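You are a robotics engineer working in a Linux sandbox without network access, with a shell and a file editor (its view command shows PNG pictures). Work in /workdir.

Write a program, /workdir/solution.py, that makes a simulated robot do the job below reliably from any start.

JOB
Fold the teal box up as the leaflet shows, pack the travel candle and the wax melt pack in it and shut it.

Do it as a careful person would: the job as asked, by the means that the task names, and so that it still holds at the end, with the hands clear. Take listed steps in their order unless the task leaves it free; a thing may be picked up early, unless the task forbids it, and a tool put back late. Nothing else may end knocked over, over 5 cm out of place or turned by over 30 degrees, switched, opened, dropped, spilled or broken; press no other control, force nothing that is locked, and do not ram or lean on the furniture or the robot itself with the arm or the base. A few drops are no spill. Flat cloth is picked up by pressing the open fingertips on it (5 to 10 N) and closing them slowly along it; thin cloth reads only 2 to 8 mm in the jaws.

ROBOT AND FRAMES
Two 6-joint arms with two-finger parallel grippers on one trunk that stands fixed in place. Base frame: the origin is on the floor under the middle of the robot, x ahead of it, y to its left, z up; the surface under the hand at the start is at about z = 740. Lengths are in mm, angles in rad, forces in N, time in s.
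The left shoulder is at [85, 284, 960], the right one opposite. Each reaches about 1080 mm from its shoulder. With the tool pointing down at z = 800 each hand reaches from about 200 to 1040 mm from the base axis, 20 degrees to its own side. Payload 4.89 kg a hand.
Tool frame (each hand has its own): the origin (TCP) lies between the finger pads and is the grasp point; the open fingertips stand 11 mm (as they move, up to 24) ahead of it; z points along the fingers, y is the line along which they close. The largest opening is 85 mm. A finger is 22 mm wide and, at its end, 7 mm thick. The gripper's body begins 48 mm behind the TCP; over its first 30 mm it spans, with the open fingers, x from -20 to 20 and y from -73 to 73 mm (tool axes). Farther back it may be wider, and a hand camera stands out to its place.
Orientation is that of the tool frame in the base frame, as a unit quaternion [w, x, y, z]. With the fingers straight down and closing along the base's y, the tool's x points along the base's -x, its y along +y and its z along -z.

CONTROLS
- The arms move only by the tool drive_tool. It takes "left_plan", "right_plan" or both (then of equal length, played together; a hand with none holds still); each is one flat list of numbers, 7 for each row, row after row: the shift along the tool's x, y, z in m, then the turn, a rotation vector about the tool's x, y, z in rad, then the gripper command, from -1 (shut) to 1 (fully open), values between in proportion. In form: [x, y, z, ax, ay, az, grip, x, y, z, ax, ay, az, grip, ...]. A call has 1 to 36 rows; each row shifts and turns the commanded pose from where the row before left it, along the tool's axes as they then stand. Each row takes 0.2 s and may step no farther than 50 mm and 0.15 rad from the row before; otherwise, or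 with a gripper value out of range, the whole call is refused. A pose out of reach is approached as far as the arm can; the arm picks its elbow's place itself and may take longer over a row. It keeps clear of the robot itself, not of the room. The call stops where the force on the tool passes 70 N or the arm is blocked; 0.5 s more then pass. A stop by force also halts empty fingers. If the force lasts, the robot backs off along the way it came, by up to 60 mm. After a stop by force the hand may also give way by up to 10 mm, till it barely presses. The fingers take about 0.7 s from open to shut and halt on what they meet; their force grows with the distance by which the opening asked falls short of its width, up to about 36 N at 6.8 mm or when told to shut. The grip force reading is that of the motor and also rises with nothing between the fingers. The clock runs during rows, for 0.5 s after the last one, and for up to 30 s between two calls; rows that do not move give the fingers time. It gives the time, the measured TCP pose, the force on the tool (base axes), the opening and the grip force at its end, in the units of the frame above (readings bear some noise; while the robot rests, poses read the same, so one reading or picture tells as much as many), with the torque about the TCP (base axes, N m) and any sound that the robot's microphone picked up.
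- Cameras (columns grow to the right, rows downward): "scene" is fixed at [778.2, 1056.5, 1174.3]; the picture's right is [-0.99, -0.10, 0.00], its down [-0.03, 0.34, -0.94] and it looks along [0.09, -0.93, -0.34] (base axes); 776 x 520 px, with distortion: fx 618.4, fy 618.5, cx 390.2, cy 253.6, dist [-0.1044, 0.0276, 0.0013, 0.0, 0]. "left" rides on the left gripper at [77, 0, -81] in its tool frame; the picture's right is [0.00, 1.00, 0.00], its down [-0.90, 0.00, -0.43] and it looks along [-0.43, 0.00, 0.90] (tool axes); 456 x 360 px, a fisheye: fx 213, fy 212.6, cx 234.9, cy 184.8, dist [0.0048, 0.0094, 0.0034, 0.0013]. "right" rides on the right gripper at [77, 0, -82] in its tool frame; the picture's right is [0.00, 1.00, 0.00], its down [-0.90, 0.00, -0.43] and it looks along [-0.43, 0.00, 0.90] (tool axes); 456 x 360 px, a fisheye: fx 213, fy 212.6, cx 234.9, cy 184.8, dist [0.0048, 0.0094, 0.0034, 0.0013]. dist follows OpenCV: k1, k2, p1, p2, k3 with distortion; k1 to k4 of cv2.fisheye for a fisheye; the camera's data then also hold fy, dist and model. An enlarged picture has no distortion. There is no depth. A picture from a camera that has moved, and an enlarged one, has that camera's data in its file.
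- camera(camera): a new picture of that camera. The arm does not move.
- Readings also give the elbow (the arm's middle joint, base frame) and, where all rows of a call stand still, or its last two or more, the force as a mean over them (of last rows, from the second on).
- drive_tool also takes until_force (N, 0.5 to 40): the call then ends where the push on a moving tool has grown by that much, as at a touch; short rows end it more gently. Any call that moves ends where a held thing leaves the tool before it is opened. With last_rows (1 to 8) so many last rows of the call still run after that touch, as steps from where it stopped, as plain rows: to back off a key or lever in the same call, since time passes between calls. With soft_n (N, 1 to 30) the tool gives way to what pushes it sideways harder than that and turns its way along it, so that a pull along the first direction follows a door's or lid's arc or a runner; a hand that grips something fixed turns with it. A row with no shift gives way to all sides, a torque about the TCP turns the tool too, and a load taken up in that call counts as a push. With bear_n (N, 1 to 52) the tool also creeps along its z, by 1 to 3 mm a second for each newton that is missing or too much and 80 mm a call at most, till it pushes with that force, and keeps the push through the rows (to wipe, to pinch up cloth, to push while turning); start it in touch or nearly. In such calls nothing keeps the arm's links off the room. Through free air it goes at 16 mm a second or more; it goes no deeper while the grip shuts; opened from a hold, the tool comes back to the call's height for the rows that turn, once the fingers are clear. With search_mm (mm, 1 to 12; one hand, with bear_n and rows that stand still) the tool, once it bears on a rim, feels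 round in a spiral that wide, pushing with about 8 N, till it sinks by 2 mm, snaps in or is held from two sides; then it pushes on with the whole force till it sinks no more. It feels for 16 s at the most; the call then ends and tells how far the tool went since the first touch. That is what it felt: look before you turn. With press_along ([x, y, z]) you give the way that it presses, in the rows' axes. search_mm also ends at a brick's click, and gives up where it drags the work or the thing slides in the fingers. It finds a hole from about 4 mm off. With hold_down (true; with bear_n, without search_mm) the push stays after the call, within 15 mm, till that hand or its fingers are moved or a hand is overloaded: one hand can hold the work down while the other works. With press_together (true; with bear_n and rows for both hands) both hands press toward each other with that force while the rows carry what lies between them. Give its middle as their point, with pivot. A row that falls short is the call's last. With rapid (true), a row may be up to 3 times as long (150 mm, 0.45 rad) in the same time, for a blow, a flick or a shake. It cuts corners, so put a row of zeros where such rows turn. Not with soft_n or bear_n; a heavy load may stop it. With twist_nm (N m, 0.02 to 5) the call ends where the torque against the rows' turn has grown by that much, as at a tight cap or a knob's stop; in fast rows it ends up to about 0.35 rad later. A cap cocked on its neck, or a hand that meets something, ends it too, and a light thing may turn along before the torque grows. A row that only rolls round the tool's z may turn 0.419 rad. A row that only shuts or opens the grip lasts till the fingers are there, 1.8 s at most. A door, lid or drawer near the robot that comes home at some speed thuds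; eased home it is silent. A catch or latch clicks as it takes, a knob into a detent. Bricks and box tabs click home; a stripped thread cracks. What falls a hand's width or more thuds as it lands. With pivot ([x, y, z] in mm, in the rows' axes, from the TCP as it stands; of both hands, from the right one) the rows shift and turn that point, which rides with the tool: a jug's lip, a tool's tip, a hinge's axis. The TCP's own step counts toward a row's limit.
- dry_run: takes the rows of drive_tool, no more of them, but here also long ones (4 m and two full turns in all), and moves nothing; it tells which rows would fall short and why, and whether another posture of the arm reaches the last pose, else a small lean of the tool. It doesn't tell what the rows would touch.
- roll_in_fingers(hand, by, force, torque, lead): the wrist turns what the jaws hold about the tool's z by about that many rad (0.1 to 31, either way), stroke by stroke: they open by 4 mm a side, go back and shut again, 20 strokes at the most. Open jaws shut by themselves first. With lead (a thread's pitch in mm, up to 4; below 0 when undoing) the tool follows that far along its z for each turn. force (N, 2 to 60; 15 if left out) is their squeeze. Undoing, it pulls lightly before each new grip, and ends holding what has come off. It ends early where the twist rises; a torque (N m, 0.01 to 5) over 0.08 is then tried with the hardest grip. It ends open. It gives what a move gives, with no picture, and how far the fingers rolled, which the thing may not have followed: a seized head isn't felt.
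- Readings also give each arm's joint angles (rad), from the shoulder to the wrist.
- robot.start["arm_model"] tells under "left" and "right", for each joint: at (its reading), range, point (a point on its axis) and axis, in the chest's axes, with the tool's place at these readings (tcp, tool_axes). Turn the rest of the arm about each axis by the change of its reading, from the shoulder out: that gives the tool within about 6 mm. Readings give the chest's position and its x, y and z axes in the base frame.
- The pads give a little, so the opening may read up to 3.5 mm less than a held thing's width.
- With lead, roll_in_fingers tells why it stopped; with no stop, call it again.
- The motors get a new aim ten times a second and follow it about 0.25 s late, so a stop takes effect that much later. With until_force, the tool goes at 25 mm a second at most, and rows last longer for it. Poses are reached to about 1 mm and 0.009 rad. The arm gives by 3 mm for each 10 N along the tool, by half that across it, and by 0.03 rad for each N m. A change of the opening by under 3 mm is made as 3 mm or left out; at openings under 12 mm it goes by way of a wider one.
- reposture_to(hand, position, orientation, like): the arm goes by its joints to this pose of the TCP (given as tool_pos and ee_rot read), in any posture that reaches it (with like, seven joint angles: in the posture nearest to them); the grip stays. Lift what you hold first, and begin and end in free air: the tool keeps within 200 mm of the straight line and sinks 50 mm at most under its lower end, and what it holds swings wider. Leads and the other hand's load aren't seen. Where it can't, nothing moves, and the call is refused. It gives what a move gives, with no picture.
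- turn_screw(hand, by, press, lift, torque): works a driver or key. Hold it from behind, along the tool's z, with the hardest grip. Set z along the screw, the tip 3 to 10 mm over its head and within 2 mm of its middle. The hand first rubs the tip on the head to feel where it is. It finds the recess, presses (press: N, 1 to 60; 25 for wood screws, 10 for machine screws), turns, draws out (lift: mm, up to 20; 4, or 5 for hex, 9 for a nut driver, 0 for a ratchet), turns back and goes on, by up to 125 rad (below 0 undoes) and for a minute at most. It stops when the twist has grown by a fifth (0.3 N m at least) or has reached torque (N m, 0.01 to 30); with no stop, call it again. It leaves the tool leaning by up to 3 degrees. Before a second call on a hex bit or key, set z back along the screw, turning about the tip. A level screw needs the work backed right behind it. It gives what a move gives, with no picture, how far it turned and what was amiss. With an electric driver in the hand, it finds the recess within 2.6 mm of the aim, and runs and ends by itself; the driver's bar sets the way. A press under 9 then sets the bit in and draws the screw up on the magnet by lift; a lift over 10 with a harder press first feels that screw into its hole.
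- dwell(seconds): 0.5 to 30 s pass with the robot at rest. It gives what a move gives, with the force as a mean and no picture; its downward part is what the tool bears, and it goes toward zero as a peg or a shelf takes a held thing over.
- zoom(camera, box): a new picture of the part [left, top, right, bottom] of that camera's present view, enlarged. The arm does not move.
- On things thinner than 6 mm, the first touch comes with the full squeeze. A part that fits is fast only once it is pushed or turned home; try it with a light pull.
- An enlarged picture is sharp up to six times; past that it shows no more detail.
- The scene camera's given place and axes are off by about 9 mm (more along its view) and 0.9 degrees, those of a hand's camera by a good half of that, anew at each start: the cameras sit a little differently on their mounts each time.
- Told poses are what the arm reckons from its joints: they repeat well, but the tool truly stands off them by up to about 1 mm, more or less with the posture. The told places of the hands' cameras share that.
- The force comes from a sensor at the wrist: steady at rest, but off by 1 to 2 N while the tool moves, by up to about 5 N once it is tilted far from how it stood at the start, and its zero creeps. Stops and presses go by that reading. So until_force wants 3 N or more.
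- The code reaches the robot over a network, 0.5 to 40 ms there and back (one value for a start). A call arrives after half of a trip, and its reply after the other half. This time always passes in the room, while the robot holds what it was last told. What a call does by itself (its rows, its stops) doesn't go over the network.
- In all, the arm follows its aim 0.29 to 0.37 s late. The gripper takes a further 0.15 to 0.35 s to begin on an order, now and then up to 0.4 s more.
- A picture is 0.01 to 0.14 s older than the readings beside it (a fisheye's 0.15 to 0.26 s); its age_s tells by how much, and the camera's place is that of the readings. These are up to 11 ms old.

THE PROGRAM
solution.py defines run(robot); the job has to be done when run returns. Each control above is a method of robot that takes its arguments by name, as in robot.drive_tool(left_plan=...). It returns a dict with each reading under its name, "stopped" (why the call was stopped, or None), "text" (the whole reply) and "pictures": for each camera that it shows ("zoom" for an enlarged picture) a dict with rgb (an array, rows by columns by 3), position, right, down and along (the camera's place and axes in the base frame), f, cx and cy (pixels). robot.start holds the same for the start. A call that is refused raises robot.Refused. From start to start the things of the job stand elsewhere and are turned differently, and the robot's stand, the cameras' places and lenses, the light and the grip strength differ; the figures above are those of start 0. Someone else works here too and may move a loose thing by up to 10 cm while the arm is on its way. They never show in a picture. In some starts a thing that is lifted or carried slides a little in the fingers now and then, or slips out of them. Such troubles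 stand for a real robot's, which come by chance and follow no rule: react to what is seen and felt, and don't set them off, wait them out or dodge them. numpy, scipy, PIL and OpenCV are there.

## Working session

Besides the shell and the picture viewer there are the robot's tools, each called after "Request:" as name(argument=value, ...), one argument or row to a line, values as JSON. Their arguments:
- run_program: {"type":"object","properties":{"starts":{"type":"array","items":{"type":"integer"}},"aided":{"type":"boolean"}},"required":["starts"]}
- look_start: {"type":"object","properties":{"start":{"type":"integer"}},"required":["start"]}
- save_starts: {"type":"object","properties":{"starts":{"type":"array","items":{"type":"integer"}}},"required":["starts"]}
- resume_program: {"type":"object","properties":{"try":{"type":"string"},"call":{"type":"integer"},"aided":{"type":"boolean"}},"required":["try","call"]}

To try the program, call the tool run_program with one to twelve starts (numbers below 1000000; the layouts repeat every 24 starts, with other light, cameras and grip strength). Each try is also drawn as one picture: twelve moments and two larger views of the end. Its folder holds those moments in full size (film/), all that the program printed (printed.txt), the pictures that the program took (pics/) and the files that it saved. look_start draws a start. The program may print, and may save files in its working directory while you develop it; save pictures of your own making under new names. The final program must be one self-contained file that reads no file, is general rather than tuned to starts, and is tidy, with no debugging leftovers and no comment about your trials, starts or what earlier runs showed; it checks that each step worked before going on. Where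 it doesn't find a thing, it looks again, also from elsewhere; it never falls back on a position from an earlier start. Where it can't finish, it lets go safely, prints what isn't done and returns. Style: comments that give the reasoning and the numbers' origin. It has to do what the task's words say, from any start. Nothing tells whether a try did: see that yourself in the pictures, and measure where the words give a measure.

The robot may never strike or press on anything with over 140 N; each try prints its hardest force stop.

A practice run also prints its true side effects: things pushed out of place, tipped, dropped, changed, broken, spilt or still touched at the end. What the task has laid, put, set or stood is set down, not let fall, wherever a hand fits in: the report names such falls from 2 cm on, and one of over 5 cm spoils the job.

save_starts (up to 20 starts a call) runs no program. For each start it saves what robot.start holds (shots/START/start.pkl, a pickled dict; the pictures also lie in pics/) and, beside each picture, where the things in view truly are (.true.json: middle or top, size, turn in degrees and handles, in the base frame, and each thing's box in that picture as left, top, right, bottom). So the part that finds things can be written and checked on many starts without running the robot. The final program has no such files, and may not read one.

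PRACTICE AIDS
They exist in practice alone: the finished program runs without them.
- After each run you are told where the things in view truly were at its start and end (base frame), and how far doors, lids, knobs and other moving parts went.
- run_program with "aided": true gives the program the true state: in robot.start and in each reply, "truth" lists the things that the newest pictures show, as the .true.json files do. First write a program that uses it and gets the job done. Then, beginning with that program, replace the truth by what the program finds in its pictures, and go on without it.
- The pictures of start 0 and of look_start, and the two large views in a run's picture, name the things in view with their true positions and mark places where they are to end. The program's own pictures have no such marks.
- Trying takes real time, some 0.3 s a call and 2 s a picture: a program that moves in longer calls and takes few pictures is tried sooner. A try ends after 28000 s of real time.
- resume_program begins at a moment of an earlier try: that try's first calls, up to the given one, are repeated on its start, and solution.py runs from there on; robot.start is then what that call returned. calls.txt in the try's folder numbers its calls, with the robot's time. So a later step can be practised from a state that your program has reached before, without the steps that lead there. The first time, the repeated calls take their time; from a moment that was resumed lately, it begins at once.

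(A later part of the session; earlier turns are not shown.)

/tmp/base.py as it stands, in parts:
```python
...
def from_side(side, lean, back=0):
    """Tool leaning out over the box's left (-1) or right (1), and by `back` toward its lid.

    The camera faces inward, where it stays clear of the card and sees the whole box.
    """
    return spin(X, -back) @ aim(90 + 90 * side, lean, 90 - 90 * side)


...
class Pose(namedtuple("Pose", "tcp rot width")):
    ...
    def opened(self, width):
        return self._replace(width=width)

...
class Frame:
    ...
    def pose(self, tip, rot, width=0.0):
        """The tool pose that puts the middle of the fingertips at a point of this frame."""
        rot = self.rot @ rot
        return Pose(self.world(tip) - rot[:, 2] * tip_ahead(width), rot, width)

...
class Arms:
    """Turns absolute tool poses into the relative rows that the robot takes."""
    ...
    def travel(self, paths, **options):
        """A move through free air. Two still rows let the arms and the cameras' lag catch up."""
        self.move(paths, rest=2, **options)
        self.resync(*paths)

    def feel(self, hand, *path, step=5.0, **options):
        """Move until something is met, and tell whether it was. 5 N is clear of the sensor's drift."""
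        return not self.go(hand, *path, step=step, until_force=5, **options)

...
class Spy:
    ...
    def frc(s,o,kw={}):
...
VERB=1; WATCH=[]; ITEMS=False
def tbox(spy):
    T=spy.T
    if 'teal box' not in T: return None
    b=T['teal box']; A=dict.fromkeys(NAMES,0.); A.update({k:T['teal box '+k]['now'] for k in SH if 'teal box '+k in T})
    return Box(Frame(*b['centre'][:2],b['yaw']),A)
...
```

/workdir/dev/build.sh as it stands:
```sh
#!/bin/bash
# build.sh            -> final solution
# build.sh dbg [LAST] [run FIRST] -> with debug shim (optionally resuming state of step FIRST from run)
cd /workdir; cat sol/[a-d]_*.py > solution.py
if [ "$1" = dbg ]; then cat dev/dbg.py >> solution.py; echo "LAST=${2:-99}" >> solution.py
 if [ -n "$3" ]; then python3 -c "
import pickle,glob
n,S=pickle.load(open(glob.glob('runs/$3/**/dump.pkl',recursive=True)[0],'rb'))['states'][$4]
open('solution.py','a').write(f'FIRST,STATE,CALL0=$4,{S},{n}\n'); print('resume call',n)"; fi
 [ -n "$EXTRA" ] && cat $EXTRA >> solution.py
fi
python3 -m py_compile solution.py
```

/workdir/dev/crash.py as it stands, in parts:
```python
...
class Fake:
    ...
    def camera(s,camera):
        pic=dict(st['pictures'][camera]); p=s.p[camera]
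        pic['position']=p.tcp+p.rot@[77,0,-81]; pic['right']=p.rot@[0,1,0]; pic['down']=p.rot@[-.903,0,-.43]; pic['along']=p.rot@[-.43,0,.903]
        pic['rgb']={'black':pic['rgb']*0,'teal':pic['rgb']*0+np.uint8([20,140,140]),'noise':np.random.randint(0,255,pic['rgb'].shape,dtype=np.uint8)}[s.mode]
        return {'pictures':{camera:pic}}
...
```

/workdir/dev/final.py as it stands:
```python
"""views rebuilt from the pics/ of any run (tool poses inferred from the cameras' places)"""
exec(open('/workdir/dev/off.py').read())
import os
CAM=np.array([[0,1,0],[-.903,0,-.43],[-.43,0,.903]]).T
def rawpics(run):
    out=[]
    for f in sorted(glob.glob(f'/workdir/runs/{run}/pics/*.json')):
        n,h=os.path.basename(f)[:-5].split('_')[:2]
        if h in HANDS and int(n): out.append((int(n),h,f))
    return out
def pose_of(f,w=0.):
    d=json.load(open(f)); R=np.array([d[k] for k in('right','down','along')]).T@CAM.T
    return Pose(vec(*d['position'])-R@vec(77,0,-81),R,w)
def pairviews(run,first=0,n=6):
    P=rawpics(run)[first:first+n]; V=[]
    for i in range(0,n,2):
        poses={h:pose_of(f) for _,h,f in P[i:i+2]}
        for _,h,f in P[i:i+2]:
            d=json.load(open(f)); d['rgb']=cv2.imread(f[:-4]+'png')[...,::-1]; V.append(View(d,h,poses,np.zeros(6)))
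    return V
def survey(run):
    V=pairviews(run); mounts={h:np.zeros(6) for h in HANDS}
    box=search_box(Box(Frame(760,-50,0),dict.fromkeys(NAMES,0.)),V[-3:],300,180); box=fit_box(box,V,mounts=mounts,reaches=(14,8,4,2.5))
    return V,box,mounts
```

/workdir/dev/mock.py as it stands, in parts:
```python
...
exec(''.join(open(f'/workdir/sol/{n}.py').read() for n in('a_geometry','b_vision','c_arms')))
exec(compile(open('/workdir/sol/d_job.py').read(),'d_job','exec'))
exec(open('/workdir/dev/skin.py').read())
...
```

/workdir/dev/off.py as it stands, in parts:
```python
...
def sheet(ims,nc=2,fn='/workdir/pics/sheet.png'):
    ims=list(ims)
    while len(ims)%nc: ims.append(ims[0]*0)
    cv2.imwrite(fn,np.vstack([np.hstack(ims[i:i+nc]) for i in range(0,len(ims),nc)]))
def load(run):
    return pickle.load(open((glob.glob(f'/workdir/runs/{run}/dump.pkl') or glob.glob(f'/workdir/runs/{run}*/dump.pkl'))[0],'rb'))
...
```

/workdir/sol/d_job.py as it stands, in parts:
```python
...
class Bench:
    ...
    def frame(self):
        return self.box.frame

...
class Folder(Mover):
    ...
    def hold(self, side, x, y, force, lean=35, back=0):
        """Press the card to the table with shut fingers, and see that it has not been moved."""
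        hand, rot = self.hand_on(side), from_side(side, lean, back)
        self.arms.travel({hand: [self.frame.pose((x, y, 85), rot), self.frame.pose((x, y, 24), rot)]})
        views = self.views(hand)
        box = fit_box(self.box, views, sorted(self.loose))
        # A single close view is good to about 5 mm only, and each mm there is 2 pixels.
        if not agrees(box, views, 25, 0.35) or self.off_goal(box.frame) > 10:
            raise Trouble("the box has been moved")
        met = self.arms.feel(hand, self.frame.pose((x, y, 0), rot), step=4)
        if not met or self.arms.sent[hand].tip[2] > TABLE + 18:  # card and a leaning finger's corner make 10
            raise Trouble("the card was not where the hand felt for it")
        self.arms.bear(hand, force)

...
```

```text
truly, at the end (base frame, mm): teal box middle [600.0, -28.0, 741.0], turned 0.0 degrees; teal box inside top [600.0, -27.0, 743.0], turned 0.0 degrees; teal box wall top middle [599.0, -89.0, 782.0], turned to 93.0 degrees (shut 90.0, open 0.0); teal box front wall middle [599.0, -93.0, 762.0], turned to 89.3 degrees (shut 90.0, open 0.0); teal box lid flap middle [600.0, -81.0, 771.0], turned to 87.8 degrees (shut 90.0, open 0.0); teal box back wall middle [600.0, 37.0, 762.0], turned to 86.7 degrees (shut 90.0, open 0.0); teal box lid middle [600.0, -21.0, 785.0], turned to 91.0 degrees (shut 90.0, open 0.0); teal box left lid wing middle [523.0, -24.0, 770.0], turned to 90.7 degrees (shut 90.0, open 0.0); teal box left side middle [518.0, -28.0, 762.0], turned to 89.7 degrees (shut 90.0, open 0.0); teal box right side middle [681.0, -29.0, 762.0], turned to 90.5 degrees (shut 90.0, open 0.0)
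truly, parts that move: teal box right front ear turns from 90 (shut) to 0 (open) degrees: -0 at the start, -64.2 to 152.6 on the way, 89.5 at the end; teal box left front ear turns from 90 (shut) to 0 (open) degrees: -0 at the start, -46.6 to 156.2 on the way, 89.5 at the end; teal box right side turns from 90 (shut) to 0 (open) degrees: 0 at the start, 0 to 156.3 on the way, 90.5 at the end; teal box inner wall turns from 90 (shut) to 0 (open) degrees: 0 at the start, 0 to 108.6 on the way, 86 at the end; teal box wall top turns from 90 (shut) to 0 (open) degrees: -0 at the start, -0 to 98.5 on the way, 93 at the end; teal box front wall turns from 90 (shut) to 0 (open) degrees: -0 at the start, -0.1 to 90.8 on the way, 89.3 at the end; teal box left side turns from 90 (shut) to 0 (open) degrees: 0 at the start, 0 to 151.2 on the way, 89.7 at the end; teal box right back ear turns from 90 (shut) to 0 (open) degrees: 0 at the start, -64.2 to 155.6 on the way, 89.3 at the end
The box is folded, packed and shut.

start 116: the program ran to its end; ended at 773 s after 398 calls; force stops 0; side effects: none; picture: runs/058_start116/film.png
truly, at the start (base frame, mm): teal box middle [776.0, -45.0, 741.0], turned -12.0 degrees; travel candle middle [940.0, -46.0, 754.0], turned -27.0 degrees; teal box inside top [776.0, -44.0, 743.0], turned -12.0 degrees; wax melt pack middle [950.0, -335.0, 751.0], turned -42.0 degrees; teal box left lid wing middle [720.0, 137.0, 741.0], turned to 0.0 degrees (shut 90.0, open 0.0); teal box lid flap middle [825.0, 189.0, 741.0], turned to 0.0 degrees (shut 90.0, open 0.0); teal box lid middle [810.0, 115.0, 741.0], turned to -0.0 degrees (shut 90.0, open 0.0); teal box left back ear middle [693.0, 58.0, 741.0], turned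 to 0.0 degrees (shut 90.0, open 0.0); teal box back wall middle [793.0, 38.0, 741.0], turned to -0.0 degrees (shut 90.0, open 0.0); teal box right lid wing middle [900.0, 99.0, 741.0], turned to 0.0 degrees (shut 90.0, open 0.0); teal box left side middle [676.0, -24.0, 741.0], turned to 0.0 degrees (shut 90.0, open 0.0); teal box right back ear middle [893.0, 16.0, 741.0], turned to 0.0 degrees (shut 90.0, open 0.0); teal box inner wall middle [748.0, -175.0, 741.0], turned to 0.0 degrees (shut 90.0, open 0.0); teal box left front ear middle [658.0, -109.0, 741.0], turned to -0.0 degrees (shut 90.0, open 0.0); teal box wall top middle [753.0, -152.0, 741.0], turned to -0.0 degrees (shut 90.0, open 0.0); teal box right side middle [876.0, -67.0, 741.0], turned to 0.0 degrees (shut 90.0, open 0.0)
truly, at the end (base frame, mm): teal box middle [700.0, -30.0, 741.0], turned 0.0 degrees; teal box inside top [700.0, -28.0, 743.0], turned 0.0 degrees; teal box wall top middle [700.0, -91.0, 783.0], turned to 90.3 degrees (shut 90.0, open 0.0); teal box front wall middle [700.0, -94.0, 762.0], turned to 89.2 degrees (shut 90.0, open 0.0); teal box lid flap middle [700.0, -83.0, 771.0], turned to 87.7 degrees (shut 90.0, open 0.0); teal box left back ear middle [641.0, 31.0, 762.0], turned to 89.2 degrees (shut 90.0, open 0.0); teal box lid middle [700.0, -23.0, 785.0], turned to 91.2 degrees (shut 90.0, open 0.0); teal box left lid wing middle [623.0, -26.0, 770.0], turned to 92.2 degrees (shut 90.0, open 0.0); teal box back wall middle [700.0, 35.0, 762.0], turned to 86.7 degrees (shut 90.0, open 0.0); teal box left side middle [618.0, -30.0, 762.0], turned to 89.2 degrees (shut 90.0, open 0.0); teal box right side middle [782.0, -30.0, 762.0], turned to 89.2 degrees (shut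 90.0, open 0.0)
truly, parts that move: teal box left lid wing turns from 90 (shut) to 0 (open) degrees: 0 at the start, 0 to 159.3 on the way, 92.2 at the end; teal box lid flap turns from 90 (shut) to 0 (open) degrees: 0 at the start, 0 to 100.5 on the way, 87.7 at the end; teal box lid turns from 90 (shut) to 0 (open) degrees: -0 at the start, -2 to 91.2 on the way, 91.2 at the end; teal box left back ear turns from 90 (shut) to 0 (open) degrees: 0 at the start, -29.1 to 154.6 on the way, 89.2 at the end; teal box back wall turns from 90 (shut) to 0 (open) degrees: -0 at the start, -0.2 to 90.6 on the way, 86.7 at the end; teal box right lid wing turns from 90 (shut) to 0 (open) degrees: 0 at the start, 0 to 160.4 on the way, 92.8 at the end; teal box left side turns from 90 (shut) to 0 (open) degrees: 0 at the start, 0 to 146.8 on the way, 89.2 at the end; teal box right back ear turns from 90 (shut) to 0 (open) degrees: 0 at the start, -42.9 to 154.7 on the way, 89.2 at the end
The box is folded, packed and shut.

start 117: the program ran to its end; ended at 742 s after 380 calls; force stops 0; side effects: none; picture: runs/058_start117/film.png
truly, at the start (base frame, mm): teal box middle [719.0, -193.0, 741.0], turned -81.0 degrees; travel candle middle [808.0, 87.0, 754.0], turned -140.0 degrees; teal box inside top [721.0, -193.0, 743.0], turned -81.0 degrees; wax melt pack middle [910.0, -343.0, 751.0], turned -166.0 degrees; teal box left front ear middle [618.0, -105.0, 741.0], turned to -0.0 degrees (shut 90.0, open 0.0); teal box left side middle [703.0, -92.0, 741.0], turned to 0.0 degrees (shut 90.0, open 0.0); teal box left back ear middle [787.0, -79.0, 741.0], turned to 0.0 degrees (shut 90.0, open 0.0); teal box front wall middle [635.0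, -206.0, 741.0], turned to -0.0 degrees (shut 90.0, open 0.0); teal box wall top middle [612.0, -210.0, 741.0], turned to -0.0 degrees (shut 90.0, open 0.0); teal box inner wall middle [589.0, -213.0, 741.0], turned to 0.0 degrees (shut 90.0, open 0.0); teal box right front ear middle [649.0, -307.0, 741.0], turned to -0.0 degrees (shut 90.0, open 0.0); teal box left lid wing middle [870.0, -76.0, 741.0], turned to 0.0 degrees (shut 90.0, open 0.0); teal box back wall middle [803.0, -180.0, 741.0], turned to -0.0 degrees (shut 90.0, open 0.0); teal box right side middle [735.0, -294.0, 741.0], turned to 0.0 degrees (shut 90.0, open 0.0); teal box lid middle [881.0, -168.0, 741.0], turned to -0.0 degrees (shut 90.0, open 0.0)
truly, at the end (base frame, mm): teal box middle [651.0, -31.0, 741.0], turned 0.0 degrees; teal box inside top [651.0, -30.0, 743.0], turned 0.0 degrees; teal box wall top middle [651.0, -92.0, 782.0], turned to 92.5 degrees (shut 90.0, open 0.0); teal box front wall middle [651.0, -96.0, 762.0], turned to 89.3 degrees (shut 90.0, open 0.0); teal box lid flap middle [651.0, -84.0, 774.0], turned to 88.6 degrees (shut 90.0, open 0.0); teal box inner wall middle [651.0, -88.0, 762.0], turned to 86.5 degrees (shut 90.0, open 0.0); teal box left lid wing middle [575.0, -28.0, 771.0], turned to 93.8 degrees (shut 90.0, open 0.0); teal box lid middle [651.0, -24.0, 786.0], turned to 89.7 degrees (shut 90.0, open 0.0); teal box left side middle [569.0, -32.0, 762.0], turned to 89.6 degrees (shut 90.0, open 0.0); teal box back wall middle [650.0, 34.0, 762.0], turned to 86.6 degrees (shut 90.0, open 0.0); teal box right side middle [732.0, -31.0, 762.0], turned to 90.7 degrees (shut 90.0, open 0.0); leaflet middle [968.0, 371.0, 873.0], turned -87.0 degrees
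truly, parts that move: teal box left front ear turns from 90 (shut) to 0 (open) degrees: -0 at the start, -27.9 to 155 on the way, 89.5 at the end; teal box left side turns from 90 (shut) to 0 (open) degrees: 0 at the start, 0 to 146.4 on the way, 89.6 at the end; teal box left back ear turns from 90 (shut) to 0 (open) degrees: 0 at the start, -27.9 to 152.2 on the way, 89.3 at the end; teal box front wall turns from 90 (shut) to 0 (open) degrees: -0 at the start, -0.1 to 90.8 on the way, 89.3 at the end; teal box wall top turns from 90 (shut) to 0 (open) degrees: -0 at the start, -0 to 98.5 on the way, 92.5 at the end; teal box inner wall turns from 90 (shut) to 0 (open) degrees: 0 at the start, 0 to 108.6 on the way, 86.5 at the end; teal box right front ear turns from 90 (shut) to 0 (open) degrees: -0 at the start, -68.6 to 152 on the way, 89.5 at the end; teal box left lid wing turns from 90 (shut) to 0 (open) degrees: 0 at the start, 0 to 161.9 on the way, 93.8 at the end
The box is folded, packed and shut.

start 118: the program ran to its end; ended at 707 s after 366 calls; force stops 0; side effects: none; picture: runs/058_start118/film.png
truly, at the start (base frame, mm): teal box middle [750.0, -101.0, 741.0], turned -49.0 degrees; travel candle middle [614.0, 104.0, 754.0], turned -86.0 degrees; teal box inside top [751.0, -99.0, 743.0], turned -49.0 degrees; wax melt pack middle [712.0, -354.0, 751.0], turned 98.0 degrees; teal box left back ear middle [746.0, 31.0, 741.0], turned to 0.0 degrees (shut 90.0, open 0.0); teal box left side middle [683.0, -23.0, 741.0], turned to 0.0 degrees (shut 90.0, open 0.0); teal box left lid wing middle [815.0, 78.0, 741.0], turned to 0.0 degrees (shut 90.0, open 0.0); teal box left front ear middle [618.0, -80.0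, 741.0], turned to -0.0 degrees (shut 90.0, open 0.0); teal box inner wall middle [650.0, -187.0, 741.0], turned to 0.0 degrees (shut 90.0, open 0.0); teal box wall top middle [668.0, -172.0, 741.0], turned to -0.0 degrees (shut 90.0, open 0.0); teal box right front ear middle [752.0, -234.0, 741.0], turned to -0.0 degrees (shut 90.0, open 0.0); teal box front wall middle [686.0, -156.0, 741.0], turned to -0.0 degrees (shut 90.0, open 0.0); teal box back wall middle [814.0, -45.0, 741.0], turned to -0.0 degrees (shut 90.0, open 0.0); teal box lid middle [874.0, 7.0, 741.0], turned to -0.0 degrees (shut 90.0, open 0.0); teal box lid flap middle [930.0, 57.0, 741.0], turned to 0.0 degrees (shut 90.0, open 0.0); teal box right side middle [817.0, -178.0, 741.0], turned to 0.0 degrees (shut 90.0, open 0.0)
truly, at the end (base frame, mm): teal box inside top [650.0, -27.0, 743.0], turned 0.0 degrees; teal box wall top middle [650.0, -90.0, 782.0], turned to 93.0 degrees (shut 90.0, open 0.0); teal box front wall middle [650.0, -93.0, 762.0], turned to 89.3 degrees (shut 90.0, open 0.0); teal box lid flap middle [650.0, -82.0, 770.0], turned to 87.5 degrees (shut 90.0, open 0.0); teal box back wall middle [650.0, 36.0, 762.0], turned to 86.7 degrees (shut 90.0, open 0.0); teal box lid middle [650.0, -22.0, 784.0], turned to 91.5 degrees (shut 90.0, open 0.0); teal box left lid wing middle [574.0, -25.0, 769.0], turned to 94.3 degrees (shut 90.0, open 0.0); teal box left side middle [569.0, -29.0, 762.0], turned to 90.3 degrees (shut 90.0, open 0.0); teal box right side middle [731.0, -29.0, 762.0], turned to 90.6 degrees (shut 90.0, open 0.0)
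truly, parts that move: teal box left back ear turns from 90 (shut) to 0 (open) degrees: 0 at the start, -54.4 to 153.6 on the way, 89.3 at the end; teal box left side turns from 90 (shut) to 0 (open) degrees: 0 at the start, 0 to 153.4 on the way, 90.3 at the end; teal box left lid wing turns from 90 (shut) to 0 (open) degrees: 0 at the start, 0 to 162.7 on the way, 94.3 at the end; teal box left front ear turns from 90 (shut) to 0 (open) degrees: -0 at the start, -54.4 to 153.5 on the way, 89.5 at the end; teal box inner wall turns from 90 (shut) to 0 (open) degrees: 0 at the start, 0 to 108.8 on the way, 86 at the end; teal box wall top turns from 90 (shut) to 0 (open) degrees: -0 at the start, -0 to 98.6 on the way, 93 at the end; teal box right front ear turns from 90 (shut) to 0 (open) degrees: -0 at the start, -64.4 to 154.1 on the way, 89.5 at the end; teal box front wall turns from 90 (shut) to 0 (open) degrees: -0 at the start, -0 to 90.8 on the way, 89.3 at the end
The box is folded, packed and shut.

start 119: the program ran to its end; ended at 746 s after 379 calls; force stops 0; side effects: none; picture: runs/058_start119/film.png
truly, at the start (base frame, mm): teal box middle [716.0, -115.0, 741.0], turned -83.0 degrees; travel candle middle [922.0, 155.0, 754.0], turned 26.0 degrees; teal box inside top [717.0, -115.0, 743.0], turned -83.0 degrees; wax melt pack middle [853.0, -262.0, 751.0], turned 161.0 degrees; teal box right front ear middle [643.0, -227.0, 741.0], turned to -0.0 degrees (shut 90.0, open 0.0); teal box right side middle [728.0, -216.0, 741.0], turned to 0.0 degrees (shut 90.0, open 0.0); teal box inner wall middle [584.0, -132.0, 741.0], turned to 0.0 degrees (shut 90.0, open 0.0); teal box wall top middle [608.0, -129.0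, 741.0], turned to -0.0 degrees (shut 90.0, open 0.0); teal box left front ear middle [617.0, -25.0, 741.0], turned to -0.0 degrees (shut 90.0, open 0.0); teal box front wall middle [631.0, -126.0, 741.0], turned to -0.0 degrees (shut 90.0, open 0.0); teal box left side middle [703.0, -14.0, 741.0], turned to 0.0 degrees (shut 90.0, open 0.0); teal box right back ear middle [812.0, -205.0, 741.0], turned to 0.0 degrees (shut 90.0, open 0.0); teal box left back ear middle [786.0, -3.0, 741.0], turned to 0.0 degrees (shut 90.0, open 0.0)
truly, at the end (base frame, mm): teal box middle [651.0, -29.0, 741.0], turned 0.0 degrees; teal box inside top [651.0, -28.0, 743.0], turned 0.0 degrees; teal box wall top middle [650.0, -90.0, 782.0], turned to 93.1 degrees (shut 90.0, open 0.0); teal box front wall middle [650.0, -94.0, 762.0], turned to 89.3 degrees (shut 90.0, open 0.0); teal box lid flap middle [650.0, -82.0, 769.0], turned to 87.2 degrees (shut 90.0, open 0.0); teal box back wall middle [651.0, 36.0, 762.0], turned to 86.8 degrees (shut 90.0, open 0.0); teal box lid middle [651.0, -22.0, 784.0], turned to 91.9 degrees (shut 90.0, open 0.0); teal box left lid wing middle [574.0, -24.0, 769.0], turned to 91.6 degrees (shut 90.0, open 0.0); teal box left side middle [569.0, -29.0, 762.0], turned to 90.6 degrees (shut 90.0, open 0.0); teal box right side middle [732.0, -30.0, 762.0], turned to 89.7 degrees (shut 90.0, open 0.0)
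truly, parts that move: teal box right front ear turns from 90 (shut) to 0 (open) degrees: -0 at the start, -48 to 155.7 on the way, 89.5 at the end; teal box right side turns from 90 (shut) to 0 (open) degrees: 0 at the start, 0 to 151.6 on the way, 89.7 at the end; teal box inner wall turns from 90 (shut) to 0 (open) degrees: 0 at the start, 0 to 108.1 on the way, 85.9 at the end; teal box wall top turns from 90 (shut) to 0 (open) degrees: -0 at the start, -0 to 98.6 on the way, 93.1 at the end; teal box left front ear turns from 90 (shut) to 0 (open) degrees: -0 at the start, -63.8 to 153.3 on the way, 89.5 at the end; teal box front wall turns from 90 (shut) to 0 (open) degrees: -0 at the start, -0 to 90.8 on the way, 89.3 at the end; teal box left side turns from 90 (shut) to 0 (open) degrees: 0 at the start, 0 to 156.1 on the way, 90.6 at the end; teal box right back ear turns from 90 (shut) to 0 (open) degrees: 0 at the start, -48 to 153.9 on the way, 89.3 at the end
The box is folded, packed and shut.

start 120: the program ran to its end; ended at 794 s after 413 calls; force stops 0; side effects: none; picture: runs/058_start120/film.png
truly, at the start (base frame, mm): teal box middle [783.0, 195.0, 741.0], turned 68.0 degrees; travel candle middle [912.0, 409.0, 754.0], turned 38.0 degrees; teal box inside top [781.0, 196.0, 743.0], turned 68.0 degrees; wax melt pack middle [905.0, -80.0, 751.0], turned -58.0 degrees; teal box lid flap middle [561.0, 285.0, 741.0], turned to -0.0 degrees (shut 90.0, open 0.0); teal box right lid wing middle [662.0, 343.0, 741.0], turned to 0.0 degrees (shut 90.0, open 0.0); teal box lid middle [630.0, 257.0, 741.0], turned to -0.0 degrees (shut 90.0, open 0.0); teal box right back ear middle [743.0, 321.0, 741.0], turned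 to 0.0 degrees (shut 90.0, open 0.0); teal box back wall middle [704.0, 227.0, 741.0], turned to -0.0 degrees (shut 90.0, open 0.0); teal box left lid wing middle [594.0, 172.0, 741.0], turned to 0.0 degrees (shut 90.0, open 0.0); teal box left back ear middle [667.0, 132.0, 741.0], turned to 0.0 degrees (shut 90.0, open 0.0); teal box left side middle [745.0, 101.0, 741.0], turned to 0.0 degrees (shut 90.0, open 0.0); teal box left front ear middle [825.0, 69.0, 741.0], turned to -0.0 degrees (shut 90.0, open 0.0); teal box right side middle [821.0, 290.0, 741.0], turned to 0.0 degrees (shut 90.0, open 0.0)
truly, at the end (base frame, mm): teal box middle [700.0, -29.0, 741.0], turned 0.0 degrees; teal box inside top [700.0, -27.0, 743.0], turned 0.0 degrees; teal box wall top middle [700.0, -90.0, 782.0], turned to 92.9 degrees (shut 90.0, open 0.0); teal box front wall middle [699.0, -94.0, 762.0], turned to 89.3 degrees (shut 90.0, open 0.0); teal box lid flap middle [700.0, -82.0, 771.0], turned to 87.9 degrees (shut 90.0, open 0.0); teal box lid middle [700.0, -22.0, 785.0], turned to 90.9 degrees (shut 90.0, open 0.0); teal box left lid wing middle [623.0, -25.0, 770.0], turned to 91.1 degrees (shut 90.0, open 0.0); teal box back wall middle [700.0, 36.0, 762.0], turned to 86.7 degrees (shut 90.0, open 0.0); teal box left side middle [618.0, -29.0, 762.0], turned to 90.5 degrees (shut 90.0, open 0.0); teal box right side middle [781.0, -29.0, 762.0], turned to 89.7 degrees (shut 90.0, open 0.0)
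truly, parts that move: teal box lid flap turns from 90 (shut) to 0 (open) degrees: -0 at the start, -0 to 99.8 on the way, 87.9 at the end; teal box right lid wing turns from 90 (shut) to 0 (open) degrees: 0 at the start, -0.1 to 163.6 on the way, 94.7 at the end; teal box lid turns from 90 (shut) to 0 (open) degrees: -0 at the start, -1.9 to 90.9 on the way, 90.9 at the end; teal box right back ear turns from 90 (shut) to 0 (open) degrees: 0 at the start, -48.1 to 155.2 on the way, 89.3 at the end; teal box back wall turns from 90 (shut) to 0 (open) degrees: -0 at the start, -0.2 to 90.6 on the way, 86.7 at the end; teal box left lid wing turns from 90 (shut) to 0 (open) degrees: 0 at the start, 0 to 157.4 on the way, 91.1 at the end; teal box left back ear turns from 90 (shut) to 0 (open) degrees: 0 at the start, -63.2 to 155.3 on the way, 89.3 at the end; teal box left side turns from 90 (shut) to 0 (open) degrees: 0 at the start, 0 to 156 on the way, 90.5 at the end
The box is folded, packed and shut.

start 121: the program ran to its end; ended at 821 s after 452 calls; force stops 0; side effects: none; picture: runs/058_start121/film.png
truly, at the start (base frame, mm): teal box middle [758.0, 51.0, 741.0], turned 20.0 degrees; travel candle middle [919.0, 281.0, 754.0], turned -113.0 degrees; teal box inside top [758.0, 52.0, 743.0], turned 20.0 degrees; wax melt pack middle [1036.0, 7.0, 751.0], turned -150.0 degrees; teal box lid flap middle [675.0, 275.0, 741.0], turned to 0.0 degrees (shut 90.0, open 0.0); teal box left lid wing middle [614.0, 175.0, 741.0], turned to 0.0 degrees (shut 90.0, open 0.0); teal box lid middle [701.0, 205.0, 741.0], turned to -0.0 degrees (shut 90.0, open 0.0); teal box right lid wing middle [786.0, 239.0, 741.0], turned to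 0.0 degrees (shut 90.0, open 0.0); teal box left back ear middle [634.0, 94.0, 741.0], turned to 0.0 degrees (shut 90.0, open 0.0); teal box back wall middle [729.0, 130.0, 741.0], turned to -0.0 degrees (shut 90.0, open 0.0); teal box left front ear middle [693.0, -66.0, 741.0], turned to -0.0 degrees (shut 90.0, open 0.0); teal box inner wall middle [805.0, -73.0, 741.0], turned to 0.0 degrees (shut 90.0, open 0.0); teal box wall top middle [796.0, -51.0, 741.0], turned to -0.0 degrees (shut 90.0, open 0.0); teal box right back ear middle [824.0, 165.0, 741.0], turned to 0.0 degrees (shut 90.0, open 0.0); teal box front wall middle [788.0, -29.0, 741.0], turned to -0.0 degrees (shut 90.0, open 0.0); teal box left side middle [663.0, 15.0, 741.0], turned to 0.0 degrees (shut 90.0, open 0.0)
truly, at the end (base frame, mm): teal box middle [699.0, -29.0, 741.0], turned 0.0 degrees; teal box inside top [699.0, -27.0, 743.0], turned 0.0 degrees; wax melt pack middle [665.0, -26.0, 754.0], turned 180.0 degrees; teal box wall top middle [699.0, -90.0, 782.0], turned to 92.5 degrees (shut 90.0, open 0.0); teal box front wall middle [699.0, -93.0, 762.0], turned to 89.3 degrees (shut 90.0, open 0.0); teal box lid flap middle [699.0, -82.0, 770.0], turned to 87.4 degrees (shut 90.0, open 0.0); teal box back wall middle [699.0, 36.0, 762.0], turned to 86.7 degrees (shut 90.0, open 0.0); teal box lid middle [699.0, -22.0, 784.0], turned to 91.6 degrees (shut 90.0, open 0.0); teal box left lid wing middle [622.0, -25.0, 769.0], turned to 90.9 degrees (shut 90.0, open 0.0); teal box left side middle [618.0, -30.0, 762.0], turned to 90.6 degrees (shut 90.0, open 0.0); teal box right side middle [781.0, -29.0, 762.0], turned to 89.6 degrees (shut 90.0, open 0.0)
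truly, parts that move: teal box lid flap turns from 90 (shut) to 0 (open) degrees: 0 at the start, 0 to 100 on the way, 87.4 at the end; teal box left lid wing turns from 90 (shut) to 0 (open) degrees: 0 at the start, 0 to 156.9 on the way, 90.9 at the end; teal box lid turns from 90 (shut) to 0 (open) degrees: -0 at the start, -2 to 91.6 on the way, 91.6 at the end; teal box right lid wing turns from 90 (shut) to 0 (open) degrees: 0 at the start, 0 to 156.8 on the way, 90.9 at the end; teal box left back ear turns from 90 (shut) to 0 (open) degrees: 0 at the start, -68 to 157 on the way, 89.3 at the end; teal box back wall turns from 90 (shut) to 0 (open) degrees: -0 at the start, -0.2 to 90.6 on the way, 86.7 at the end; teal box left front ear turns from 90 (shut) to 0 (open) degrees: -0 at the start, -68 to 154.2 on the way, 89.5 at the end; teal box inner wall turns from 90 (shut) to 0 (open) degrees: 0 at the start, 0 to 108 on the way, 86.5 at the end
The travel candle slipped out of the fingers
The box is folded, packed and shut.

start 122: the program ran to its end; ended at 758 s after 393 calls; force stops 0; side effects: none; picture: runs/058_start122/film.png
truly, at the start (base frame, mm): teal box middle [777.0, -17.0, 741.0], turned -107.0 degrees; travel candle middle [902.0, 254.0, 754.0], turned -113.0 degrees; teal box inside top [779.0, -17.0, 743.0], turned -107.0 degrees; wax melt pack middle [869.0, -218.0, 751.0], turned 143.0 degrees; teal box left front ear middle [724.0, 106.0, 741.0], turned to -0.0 degrees (shut 90.0, open 0.0); teal box inner wall middle [651.0, 22.0, 741.0], turned to 0.0 degrees (shut 90.0, open 0.0); teal box wall top middle [673.0, 15.0, 741.0], turned to -0.0 degrees (shut 90.0, open 0.0); teal box right front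 ear middle [665.0, -89.0, 741.0], turned to -0.0 degrees (shut 90.0, open 0.0); teal box front wall middle [696.0, 8.0, 741.0], turned to -0.0 degrees (shut 90.0, open 0.0); teal box left side middle [807.0, 81.0, 741.0], turned to 0.0 degrees (shut 90.0, open 0.0); teal box right side middle [747.0, -115.0, 741.0], turned to 0.0 degrees (shut 90.0, open 0.0)
truly, at the end (base frame, mm): teal box middle [701.0, -31.0, 741.0], turned 0.0 degrees; teal box inside top [701.0, -30.0, 743.0], turned 0.0 degrees; teal box wall top middle [701.0, -92.0, 783.0], turned to 89.5 degrees (shut 90.0, open 0.0); teal box front wall middle [701.0, -96.0, 762.0], turned to 89.2 degrees (shut 90.0, open 0.0); teal box lid flap middle [701.0, -84.0, 769.0], turned to 87.3 degrees (shut 90.0, open 0.0); teal box lid middle [701.0, -24.0, 784.0], turned to 91.7 degrees (shut 90.0, open 0.0); teal box left lid wing middle [624.0, -27.0, 769.0], turned to 90.7 degrees (shut 90.0, open 0.0); teal box left side middle [619.0, -32.0, 762.0], turned to 89.2 degrees (shut 90.0, open 0.0); teal box back wall middle [700.0, 34.0, 762.0], turned to 86.7 degrees (shut 90.0, open 0.0); teal box right side middle [782.0, -31.0, 762.0], turned to 89.2 degrees (shut 90.0, open 0.0)
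truly, parts that move: teal box left front ear turns from 90 (shut) to 0 (open) degrees: -0 at the start, -46.7 to 154.9 on the way, 89.5 at the end; teal box inner wall turns from 90 (shut) to 0 (open) degrees: 0 at the start, 0 to 108.3 on the way, 89.5 at the end; teal box wall top turns from 90 (shut) to 0 (open) degrees: -0 at the start, -0 to 97.8 on the way, 89.5 at the end; teal box right front ear turns from 90 (shut) to 0 (open) degrees: -0 at the start, -36.4 to 154.3 on the way, 89.5 at the end; teal box front wall turns from 90 (shut) to 0 (open) degrees: -0 at the start, -0 to 90.2 on the way, 89.2 at the end; teal box left side turns from 90 (shut) to 0 (open) degrees: 0 at the start, 0 to 151.3 on the way, 89.2 at the end; teal box right side turns from 90 (shut) to 0 (open) degrees: 0 at the start, 0 to 148.6 on the way, 89.2 at the end; teal box right back ear turns from 90 (shut) to 0 (open) degrees: 0 at the start, -36.4 to 154.3 on the way, 89.2 at the end
The box is folded, packed and shut.

start 133: the program ran to its end; ended at 866 s after 470 calls; force stops 0; side effects: none; picture: runs/058_start133/film.png
truly, at the start (base frame, mm): teal box middle [777.0, 95.0, 741.0], turned 22.0 degrees; travel candle middle [1005.0, 93.0, 754.0], turned 119.0 degrees; teal box inside top [776.0, 96.0, 743.0], turned 22.0 degrees; wax melt pack middle [1002.0, -79.0, 751.0], turned 88.0 degrees; teal box left front ear middle [715.0, -24.0, 741.0], turned to -0.0 degrees (shut 90.0, open 0.0); teal box left lid wing middle [628.0, 215.0, 741.0], turned to 0.0 degrees (shut 90.0, open 0.0); teal box lid flap middle [686.0, 316.0, 741.0], turned to 0.0 degrees (shut 90.0, open 0.0); teal box lid middle [714.0, 247.0, 741.0], turned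 to -0.0 degrees (shut 90.0, open 0.0); teal box left side middle [682.0, 56.0, 741.0], turned to 0.0 degrees (shut 90.0, open 0.0); teal box left back ear middle [650.0, 134.0, 741.0], turned to 0.0 degrees (shut 90.0, open 0.0); teal box back wall middle [744.0, 173.0, 741.0], turned to -0.0 degrees (shut 90.0, open 0.0); teal box right lid wing middle [799.0, 284.0, 741.0], turned to 0.0 degrees (shut 90.0, open 0.0); teal box inner wall middle [826.0, -27.0, 741.0], turned to 0.0 degrees (shut 90.0, open 0.0); teal box wall top middle [818.0, -6.0, 741.0], turned to -0.0 degrees (shut 90.0, open 0.0); teal box front wall middle [809.0, 16.0, 741.0], turned to -0.0 degrees (shut 90.0, open 0.0); teal box right back ear middle [839.0, 211.0, 741.0], turned to 0.0 degrees (shut 90.0, open 0.0)
truly, at the end (base frame, mm): teal box middle [746.0, -28.0, 741.0], turned 0.0 degrees; teal box inside top [746.0, -26.0, 743.0], turned 0.0 degrees; teal box wall top middle [745.0, -89.0, 783.0], turned to 90.0 degrees (shut 90.0, open 0.0); teal box front wall middle [745.0, -92.0, 762.0], turned to 89.2 degrees (shut 90.0, open 0.0); teal box lid flap middle [745.0, -80.0, 773.0], turned to 88.4 degrees (shut 90.0, open 0.0); teal box back wall middle [746.0, 38.0, 762.0], turned to 86.6 degrees (shut 90.0, open 0.0); teal box lid middle [746.0, -20.0, 786.0], turned to 90.1 degrees (shut 90.0, open 0.0); teal box left lid wing middle [669.0, -23.0, 771.0], turned to 90.4 degrees (shut 90.0, open 0.0); teal box left side middle [664.0, -27.0, 762.0], turned to 89.2 degrees (shut 90.0, open 0.0); teal box right side middle [827.0, -28.0, 762.0], turned to 89.2 degrees (shut 90.0, open 0.0)
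truly, parts that move: teal box left front ear turns from 90 (shut) to 0 (open) degrees: -0 at the start, -34.9 to 155.9 on the way, 89.5 at the end; teal box left lid wing turns from 90 (shut) to 0 (open) degrees: 0 at the start, 0 to 156.2 on the way, 90.4 at the end; teal box lid flap turns from 90 (shut) to 0 (open) degrees: 0 at the start, 0 to 98.7 on the way, 88.4 at the end; teal box lid turns from 90 (shut) to 0 (open) degrees: -0 at the start, -2 to 90.1 on the way, 90.1 at the end; teal box left side turns from 90 (shut) to 0 (open) degrees: 0 at the start, 0 to 148.2 on the way, 89.2 at the end; teal box left back ear turns from 90 (shut) to 0 (open) degrees: 0 at the start, -34.8 to 154.1 on the way, 89.2 at the end; teal box back wall turns from 90 (shut) to 0 (open) degrees: -0 at the start, -0.2 to 90.6 on the way, 86.6 at the end; teal box right lid wing turns from 90 (shut) to 0 (open) degrees: 0 at the start, 0 to 154.1 on the way, 89.3 at the end
The wax melt pack slipped out of the fingers
Could not raise the back wall: the card was not where the hand felt for it
Could not fold the lid's wings and flap: the card was not where the hand felt for it
The box is folded, packed and shut.
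```

```bash
cd /workdir; cat > dev/verify.py <<'EOF'
"""per try: the last look into the box, and the last scene moment"""
import sys,glob,json,os,cv2,numpy as np
ims=[]
for run in sorted(glob.glob(f'/workdir/runs/{sys.argv[1]}_*')):
    best=None
    for f in sorted(glob.glob(run+'/pics/*_left.json')):
        d=json.load(open(f))
        if abs(d['position'][1])<20 and 975<d['position'][2]<995 and d['along'][0]>.4: best=f
    a=cv2.imread(best[:-4]+'png')[25:165,130:340] if best else np.zeros((140,210,3),np.uint8)
    last=sorted(glob.glob(run+'/pics/*_right.png'))[-1]; b=cv2.imread(last)[70:260,300:456]; b=cv2.resize(b,(115,140))
    im=np.hstack([a,b]); cv2.putText(im,run.split('start')[-1],(2,14),0,.5,(0,0,255),2); ims.append(im)
while len(ims)%4: ims.append(ims[0]*0)
cv2.imwrite('/workdir/pics/sheet.png',np.vstack([np.hstack(ims[i:i+4]) for i in range(0,len(ims),4)]))
EOF
python3 dev/verify.py 058; awk '{printf "%s:%s:%s ",$1,$2,substr($4,1,3)}' runs/058_start133/calls.txt | fold -w 4000 | tr ' ' '\n' | sed -n 288,345p | tr '\n' ' '
```

```text
288:487.9:dri 289:487.9:cam 290:488.0:cam 291:491.2:dri 292:491.2:cam 293:493.7:dri 294:495.7:dri 295:498.9:dri 296:501.5:dri 297:509.4:dri 298:511.6:dri 299:512.6:dwe 300:518.3:d ri 301:522.2:dri 302:522.2:cam 303:522.3:cam 304:526.7:dri 305:526.8:cam 306:526.8:cam 307:530.2:dri 308:530.2:cam 309:532.3:dri 310:534.6:dri 311:536.9:dri 312:537.0:dry 313:541.1:dri 314:541.1:cam 315:541.2:cam 316:547.3:dri 317:547.4:cam 318:547.4:cam 319:550.6:dri 320:550.6:cam 321:552.9:dri 322:554.8:dri 323:558.6:dri 324:560.7:dri 325:562.5:dri 326:564.4:dri 327:570.9:dwe 328:574.2:dri 329:574.3:cam 330:574.3:cam 331:577.5:dri 332:577.6:cam 333:579.5:dri 334:581.5:dri 335:584.0:dri 336:589.2:dri 337:591.5:dri 338:596.0:dwe 339:600.1:dri 340:603.1:dri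 341:603.1:cam 342:603.1:cam 343:605.2:dri 344:605.2:cam 
```

View /workdir/pics/sheet.png

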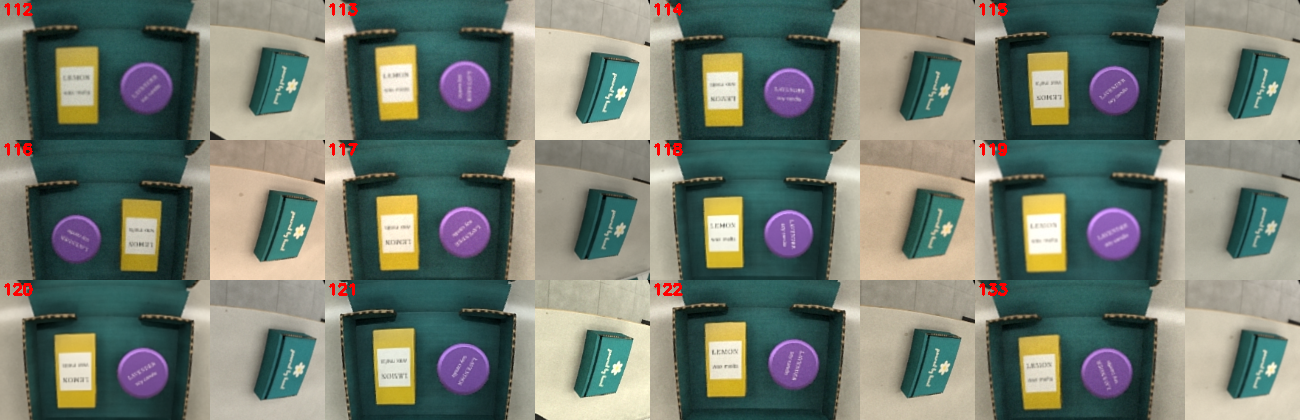

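```bash
cd /workdir; cp /tmp/base.py solution.py; cat >> solution.py <<'EOF'
def run(robot):
    spy=Spy(robot,309); globals().update(VERB=3,WATCH=['back wall'])
    print(' | '.join(l for l in robot.start['text'].split('\n') if 'right' in l or 'stop' in l)[:900])
    arms=Arms(spy); spy.camera(camera='left'); spy.frc(robot.start)
    arms.sent={h:p.opened(0) for h,p in arms.sent.items()}
    F=tbox(spy).frame; rot=from_side(-1,5,-10)
    for k in range(3):
        arms.travel({'right':[F.pose((-5,-2,85),rot),F.pose((-5,-2,24),rot)]})
        print(arms.feel('right',F.pose((-5,-2,0),rot),step=4),spy.t,arms.last['stopped'],arms.last['right_joint angles'])
EOF
```

```text
(no output)
```

Request:
resume_program(
  try="058_start133",
  call=309,
  aided=true,
)

```text
start 133: the program ran to its end; ended at 546 s after 7 calls; force stops 0; side effects: gift post is still touched; picture: runs/059_start133/film.png
truly, at the start (base frame, mm): teal box middle [777.0, 95.0, 741.0], turned 22.0 degrees; travel candle middle [1005.0, 93.0, 754.0], turned 119.0 degrees; teal box inside top [776.0, 96.0, 743.0], turned 22.0 degrees; wax melt pack middle [1002.0, -79.0, 751.0], turned 88.0 degrees; teal box left front ear middle [715.0, -24.0, 741.0], turned to -0.0 degrees (shut 90.0, open 0.0); teal box left lid wing middle [628.0, 215.0, 741.0], turned to 0.0 degrees (shut 90.0, open 0.0); teal box lid flap middle [686.0, 316.0, 741.0], turned to 0.0 degrees (shut 90.0, open 0.0); teal box lid middle [714.0, 247.0, 741.0], turned to -0.0 degrees (shut 90.0, open 0.0); teal box left side middle [682.0, 56.0, 741.0], turned to 0.0 degrees (shut 90.0, open 0.0); teal box left back ear middle [650.0, 134.0, 741.0], turned to 0.0 degrees (shut 90.0, open 0.0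); teal box back wall middle [744.0, 173.0, 741.0], turned to -0.0 degrees (shut 90.0, open 0.0); teal box right lid wing middle [799.0, 284.0, 741.0], turned to 0.0 degrees (shut 90.0, open 0.0); teal box inner wall middle [826.0, -27.0, 741.0], turned to 0.0 degrees (shut 90.0, open 0.0); teal box wall top middle [818.0, -6.0, 741.0], turned to -0.0 degrees (shut 90.0, open 0.0); teal box front wall middle [809.0, 16.0, 741.0], turned to -0.0 degrees (shut 90.0, open 0.0); teal box right back ear middle [839.0, 211.0, 741.0], turned to 0.0 degrees (shut 90.0, open 0.0)
truly, at the end (base frame, mm): teal box middle [779.0, 3.0, 741.0], turned 90.0 degrees; travel candle middle [822.0, 420.0, 754.0], turned 118.0 degrees; teal box inside top [777.0, 3.0, 743.0], turned 90.0 degrees; wax melt pack middle [737.0, -339.0, 751.0], turned 92.0 degrees; teal box inner wall middle [836.0, 3.0, 762.0], turned to 87.4 degrees (shut 90.0, open 0.0); teal box wall top middle [840.0, 3.0, 782.0], turned to 91.6 degrees (shut 90.0, open 0.0); teal box front wall middle [844.0, 3.0, 762.0], turned to 89.3 degrees (shut 90.0, open 0.0); teal box left side middle [779.0, -79.0, 762.0], turned to 89.2 degrees (shut 90.0, open 0.0); teal box right front ear middle [840.0, 60.0, 762.0], turned to 89.5 degrees (shut 90.0, open 0.0); teal box left back ear middle [718.0, -55.0, 762.0], turned to 88.4 degrees (shut 90.0, open 0.0); teal box back wall middle [699.0, 3.0, 755.0], turned to 40.4 degrees (shut 90.0, open 0.0); teal box right side middle [779.0, 85.0, 762.0], turned to 89.2 degrees (shut 90.0, open 0.0); teal box right back ear middle [718.0, 62.0, 762.0], turned to 89.1 degrees (shut 90.0, open 0.0); teal box right lid wing middle [637.0, 95.0, 809.0], turned to 1.5 degrees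 (shut 90.0, open 0.0); teal box lid middle [639.0, 3.0, 807.0], turned to 0.7 degrees (shut 90.0, open 0.0); teal box left lid wing middle [637.0, -89.0, 809.0], turned to 0.0 degrees (shut 90.0, open 0.0)
truly, parts that move: teal box left front ear turns from 90 (shut) to 0 (open) degrees: -0 at the start, -34.9 to 155.9 on the way, 89.5 at the end; teal box left lid wing turns from 90 (shut) to 0 (open) degrees: 0 at the start, 0 to 0 on the way, 0 at the end; teal box lid flap turns from 90 (shut) to 0 (open) degrees: 0 at the start, 0 to 0 on the way, 0 at the end; teal box lid turns from 90 (shut) to 0 (open) degrees: -0 at the start, -0 to 9.6 on the way, 0.7 at the end; teal box left side turns from 90 (shut) to 0 (open) degrees: 0 at the start, 0 to 148.2 on the way, 89.2 at the end; teal box left back ear turns from 90 (shut) to 0 (open) degrees: 0 at the start, -34.8 to 154.1 on the way, 88.4 at the end; teal box back wall turns from 90 (shut) to 0 (open) degrees: -0 at the start, -0.2 to 89.2 on the way, 40.4 at the end; teal box right lid wing turns from 90 (shut) to 0 (open) degrees: 0 at the start, 0 to 3.4 on the way, 1.5 at the end
right_tool_pos: [783.0, -2.5, 766.3] | right_ee_rot: [-0.092, 0.705, 0.703, -0.032] | right_ft_force: [-1.4, -1.0, 5.2] | right_ft_torque: [0.0, 0.02, 0.0] | right_grip_width: 0.0 | right_finger_force: 21.4 | right_joint angles: [0.323, 1.119, 0.0, 0.784, 1.761, 1.435, 1.887] | right_elbow: [420.0, -292.2, 1146.1] | right joints allow a turn about the tool's z of: [1.047, -4.887]
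   c310 t532 L(161,63,101)w0 F(-1,0,2) R(-3,0,3)w0 F(-1,1,5) box(779,3,90) BW40
   c311 t535 L(161,63,100)w0 F(-1,0,1) R(-5,-2,22)w0 F(-1,1,1) box(779,3,90) BW40
   c312 t537 L(161,63,100)w0 F(-1,0,1) R(-5,-2,3)w0 F(0,-0,2) box(779,3,90) BW40
True 536.7 stopped in row 6 (right hand): the force on the tool changed by as much as was asked; the commanded pose now lies on the row's line, as far along as the tool got [0.321, 1.124, 0.0, 0.773, 1.754, 1.436, 1.885]
   c313 t539 L(161,63,100)w0 F(-2,0,1) R(-6,-2,24)w0 F(0,0,1) box(779,3,90) BW40
   c314 t541 L(161,63,100)w0 F(-2,0,1) R(-5,-2,3)w0 F(0,0,2) box(779,3,90) BW40
True 541.2 stopped in row 6 (right hand): the force on the tool changed by as much as was asked; the commanded pose now lies on the row's line, as far along as the tool got [0.319, 1.117, 0.0, 0.787, 1.772, 1.433, 1.894]
   c315 t544 L(161,63,100)w0 F(-2,0,1) R(-5,-2,24)w0 F(-0,0,1) box(779,3,90) BW40
   c316 t546 L(161,63,100)w0 F(-2,1,1) R(-5,-2,3)w0 F(1,0,2) box(779,3,90) BW40
True 545.8 stopped in row 6 (right hand): the force on the tool changed by as much as was asked; the commanded pose now lies on the row's line, as far along as the tool got [0.319, 1.121, 0.0, 0.782, 1.765, 1.436, 1.89]
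```

```bash
cd /workdir; python3 - <<'EOF'
def sub(fn, old, new):
    s=open(fn).read(); assert s.count(old)==1,(fn,old,s.count(old)); open(fn,'w').write(s.replace(old,new))
sub('sol/d_job.py','''        met = self.arms.feel(hand, self.frame.pose((x, y, 0), rot), step=4)
''','''        # The arm gives and lags, so it has to aim well below the card for the touch to be felt.
        met = self.arms.feel(hand, self.frame.pose((x, y, -6), rot), step=4)
''')
EOF
for r in 054_start100 058_start112 058_start121 058_start133 058_start113; do echo $r $(grep dwell runs/$r/calls.txt | awk '{printf "%s@%d ",$1,$2}'); done; dev/build.sh; grep -c DEBUG solution.py; awk 'length>120' solution.py | wc -l; cp solution.py dev/old/final_v3.py; md5sum solution.py
```

```text
054_start100 21@34 86@134 101@167 116@198 131@229 145@258 176@325 188@351 203@382 219@414 235@454 246@480 261@511 275@541 291@577 371@735 375@751
058_start112 117@184 132@217 147@249 162@279 176@306 208@376 220@404 235@436 251@471 267@508 278@533 293@563 307@591 323@626 366@705 417@805 421@821
058_start121 134@176 149@209 164@240 179@271 193@299 225@367 237@395 252@427 268@460 284@499 295@524 310@555 324@582 340@618 361@655 446@804 450@820
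058_start133 29@34 153@204 168@238 183@269 198@300 212@329 244@399 256@426 271@459 299@512 327@570 338@596 353@627 367@654 383@691 464@849 468@865
058_start113 103@156 118@189 133@221 148@253 162@283 194@351 206@379 221@410 237@444 253@482 264@507 279@539 293@568 309@605 390@760 394@776
0
0
ac1dbab9a36971644d98bfac21d89678  solution.py
```

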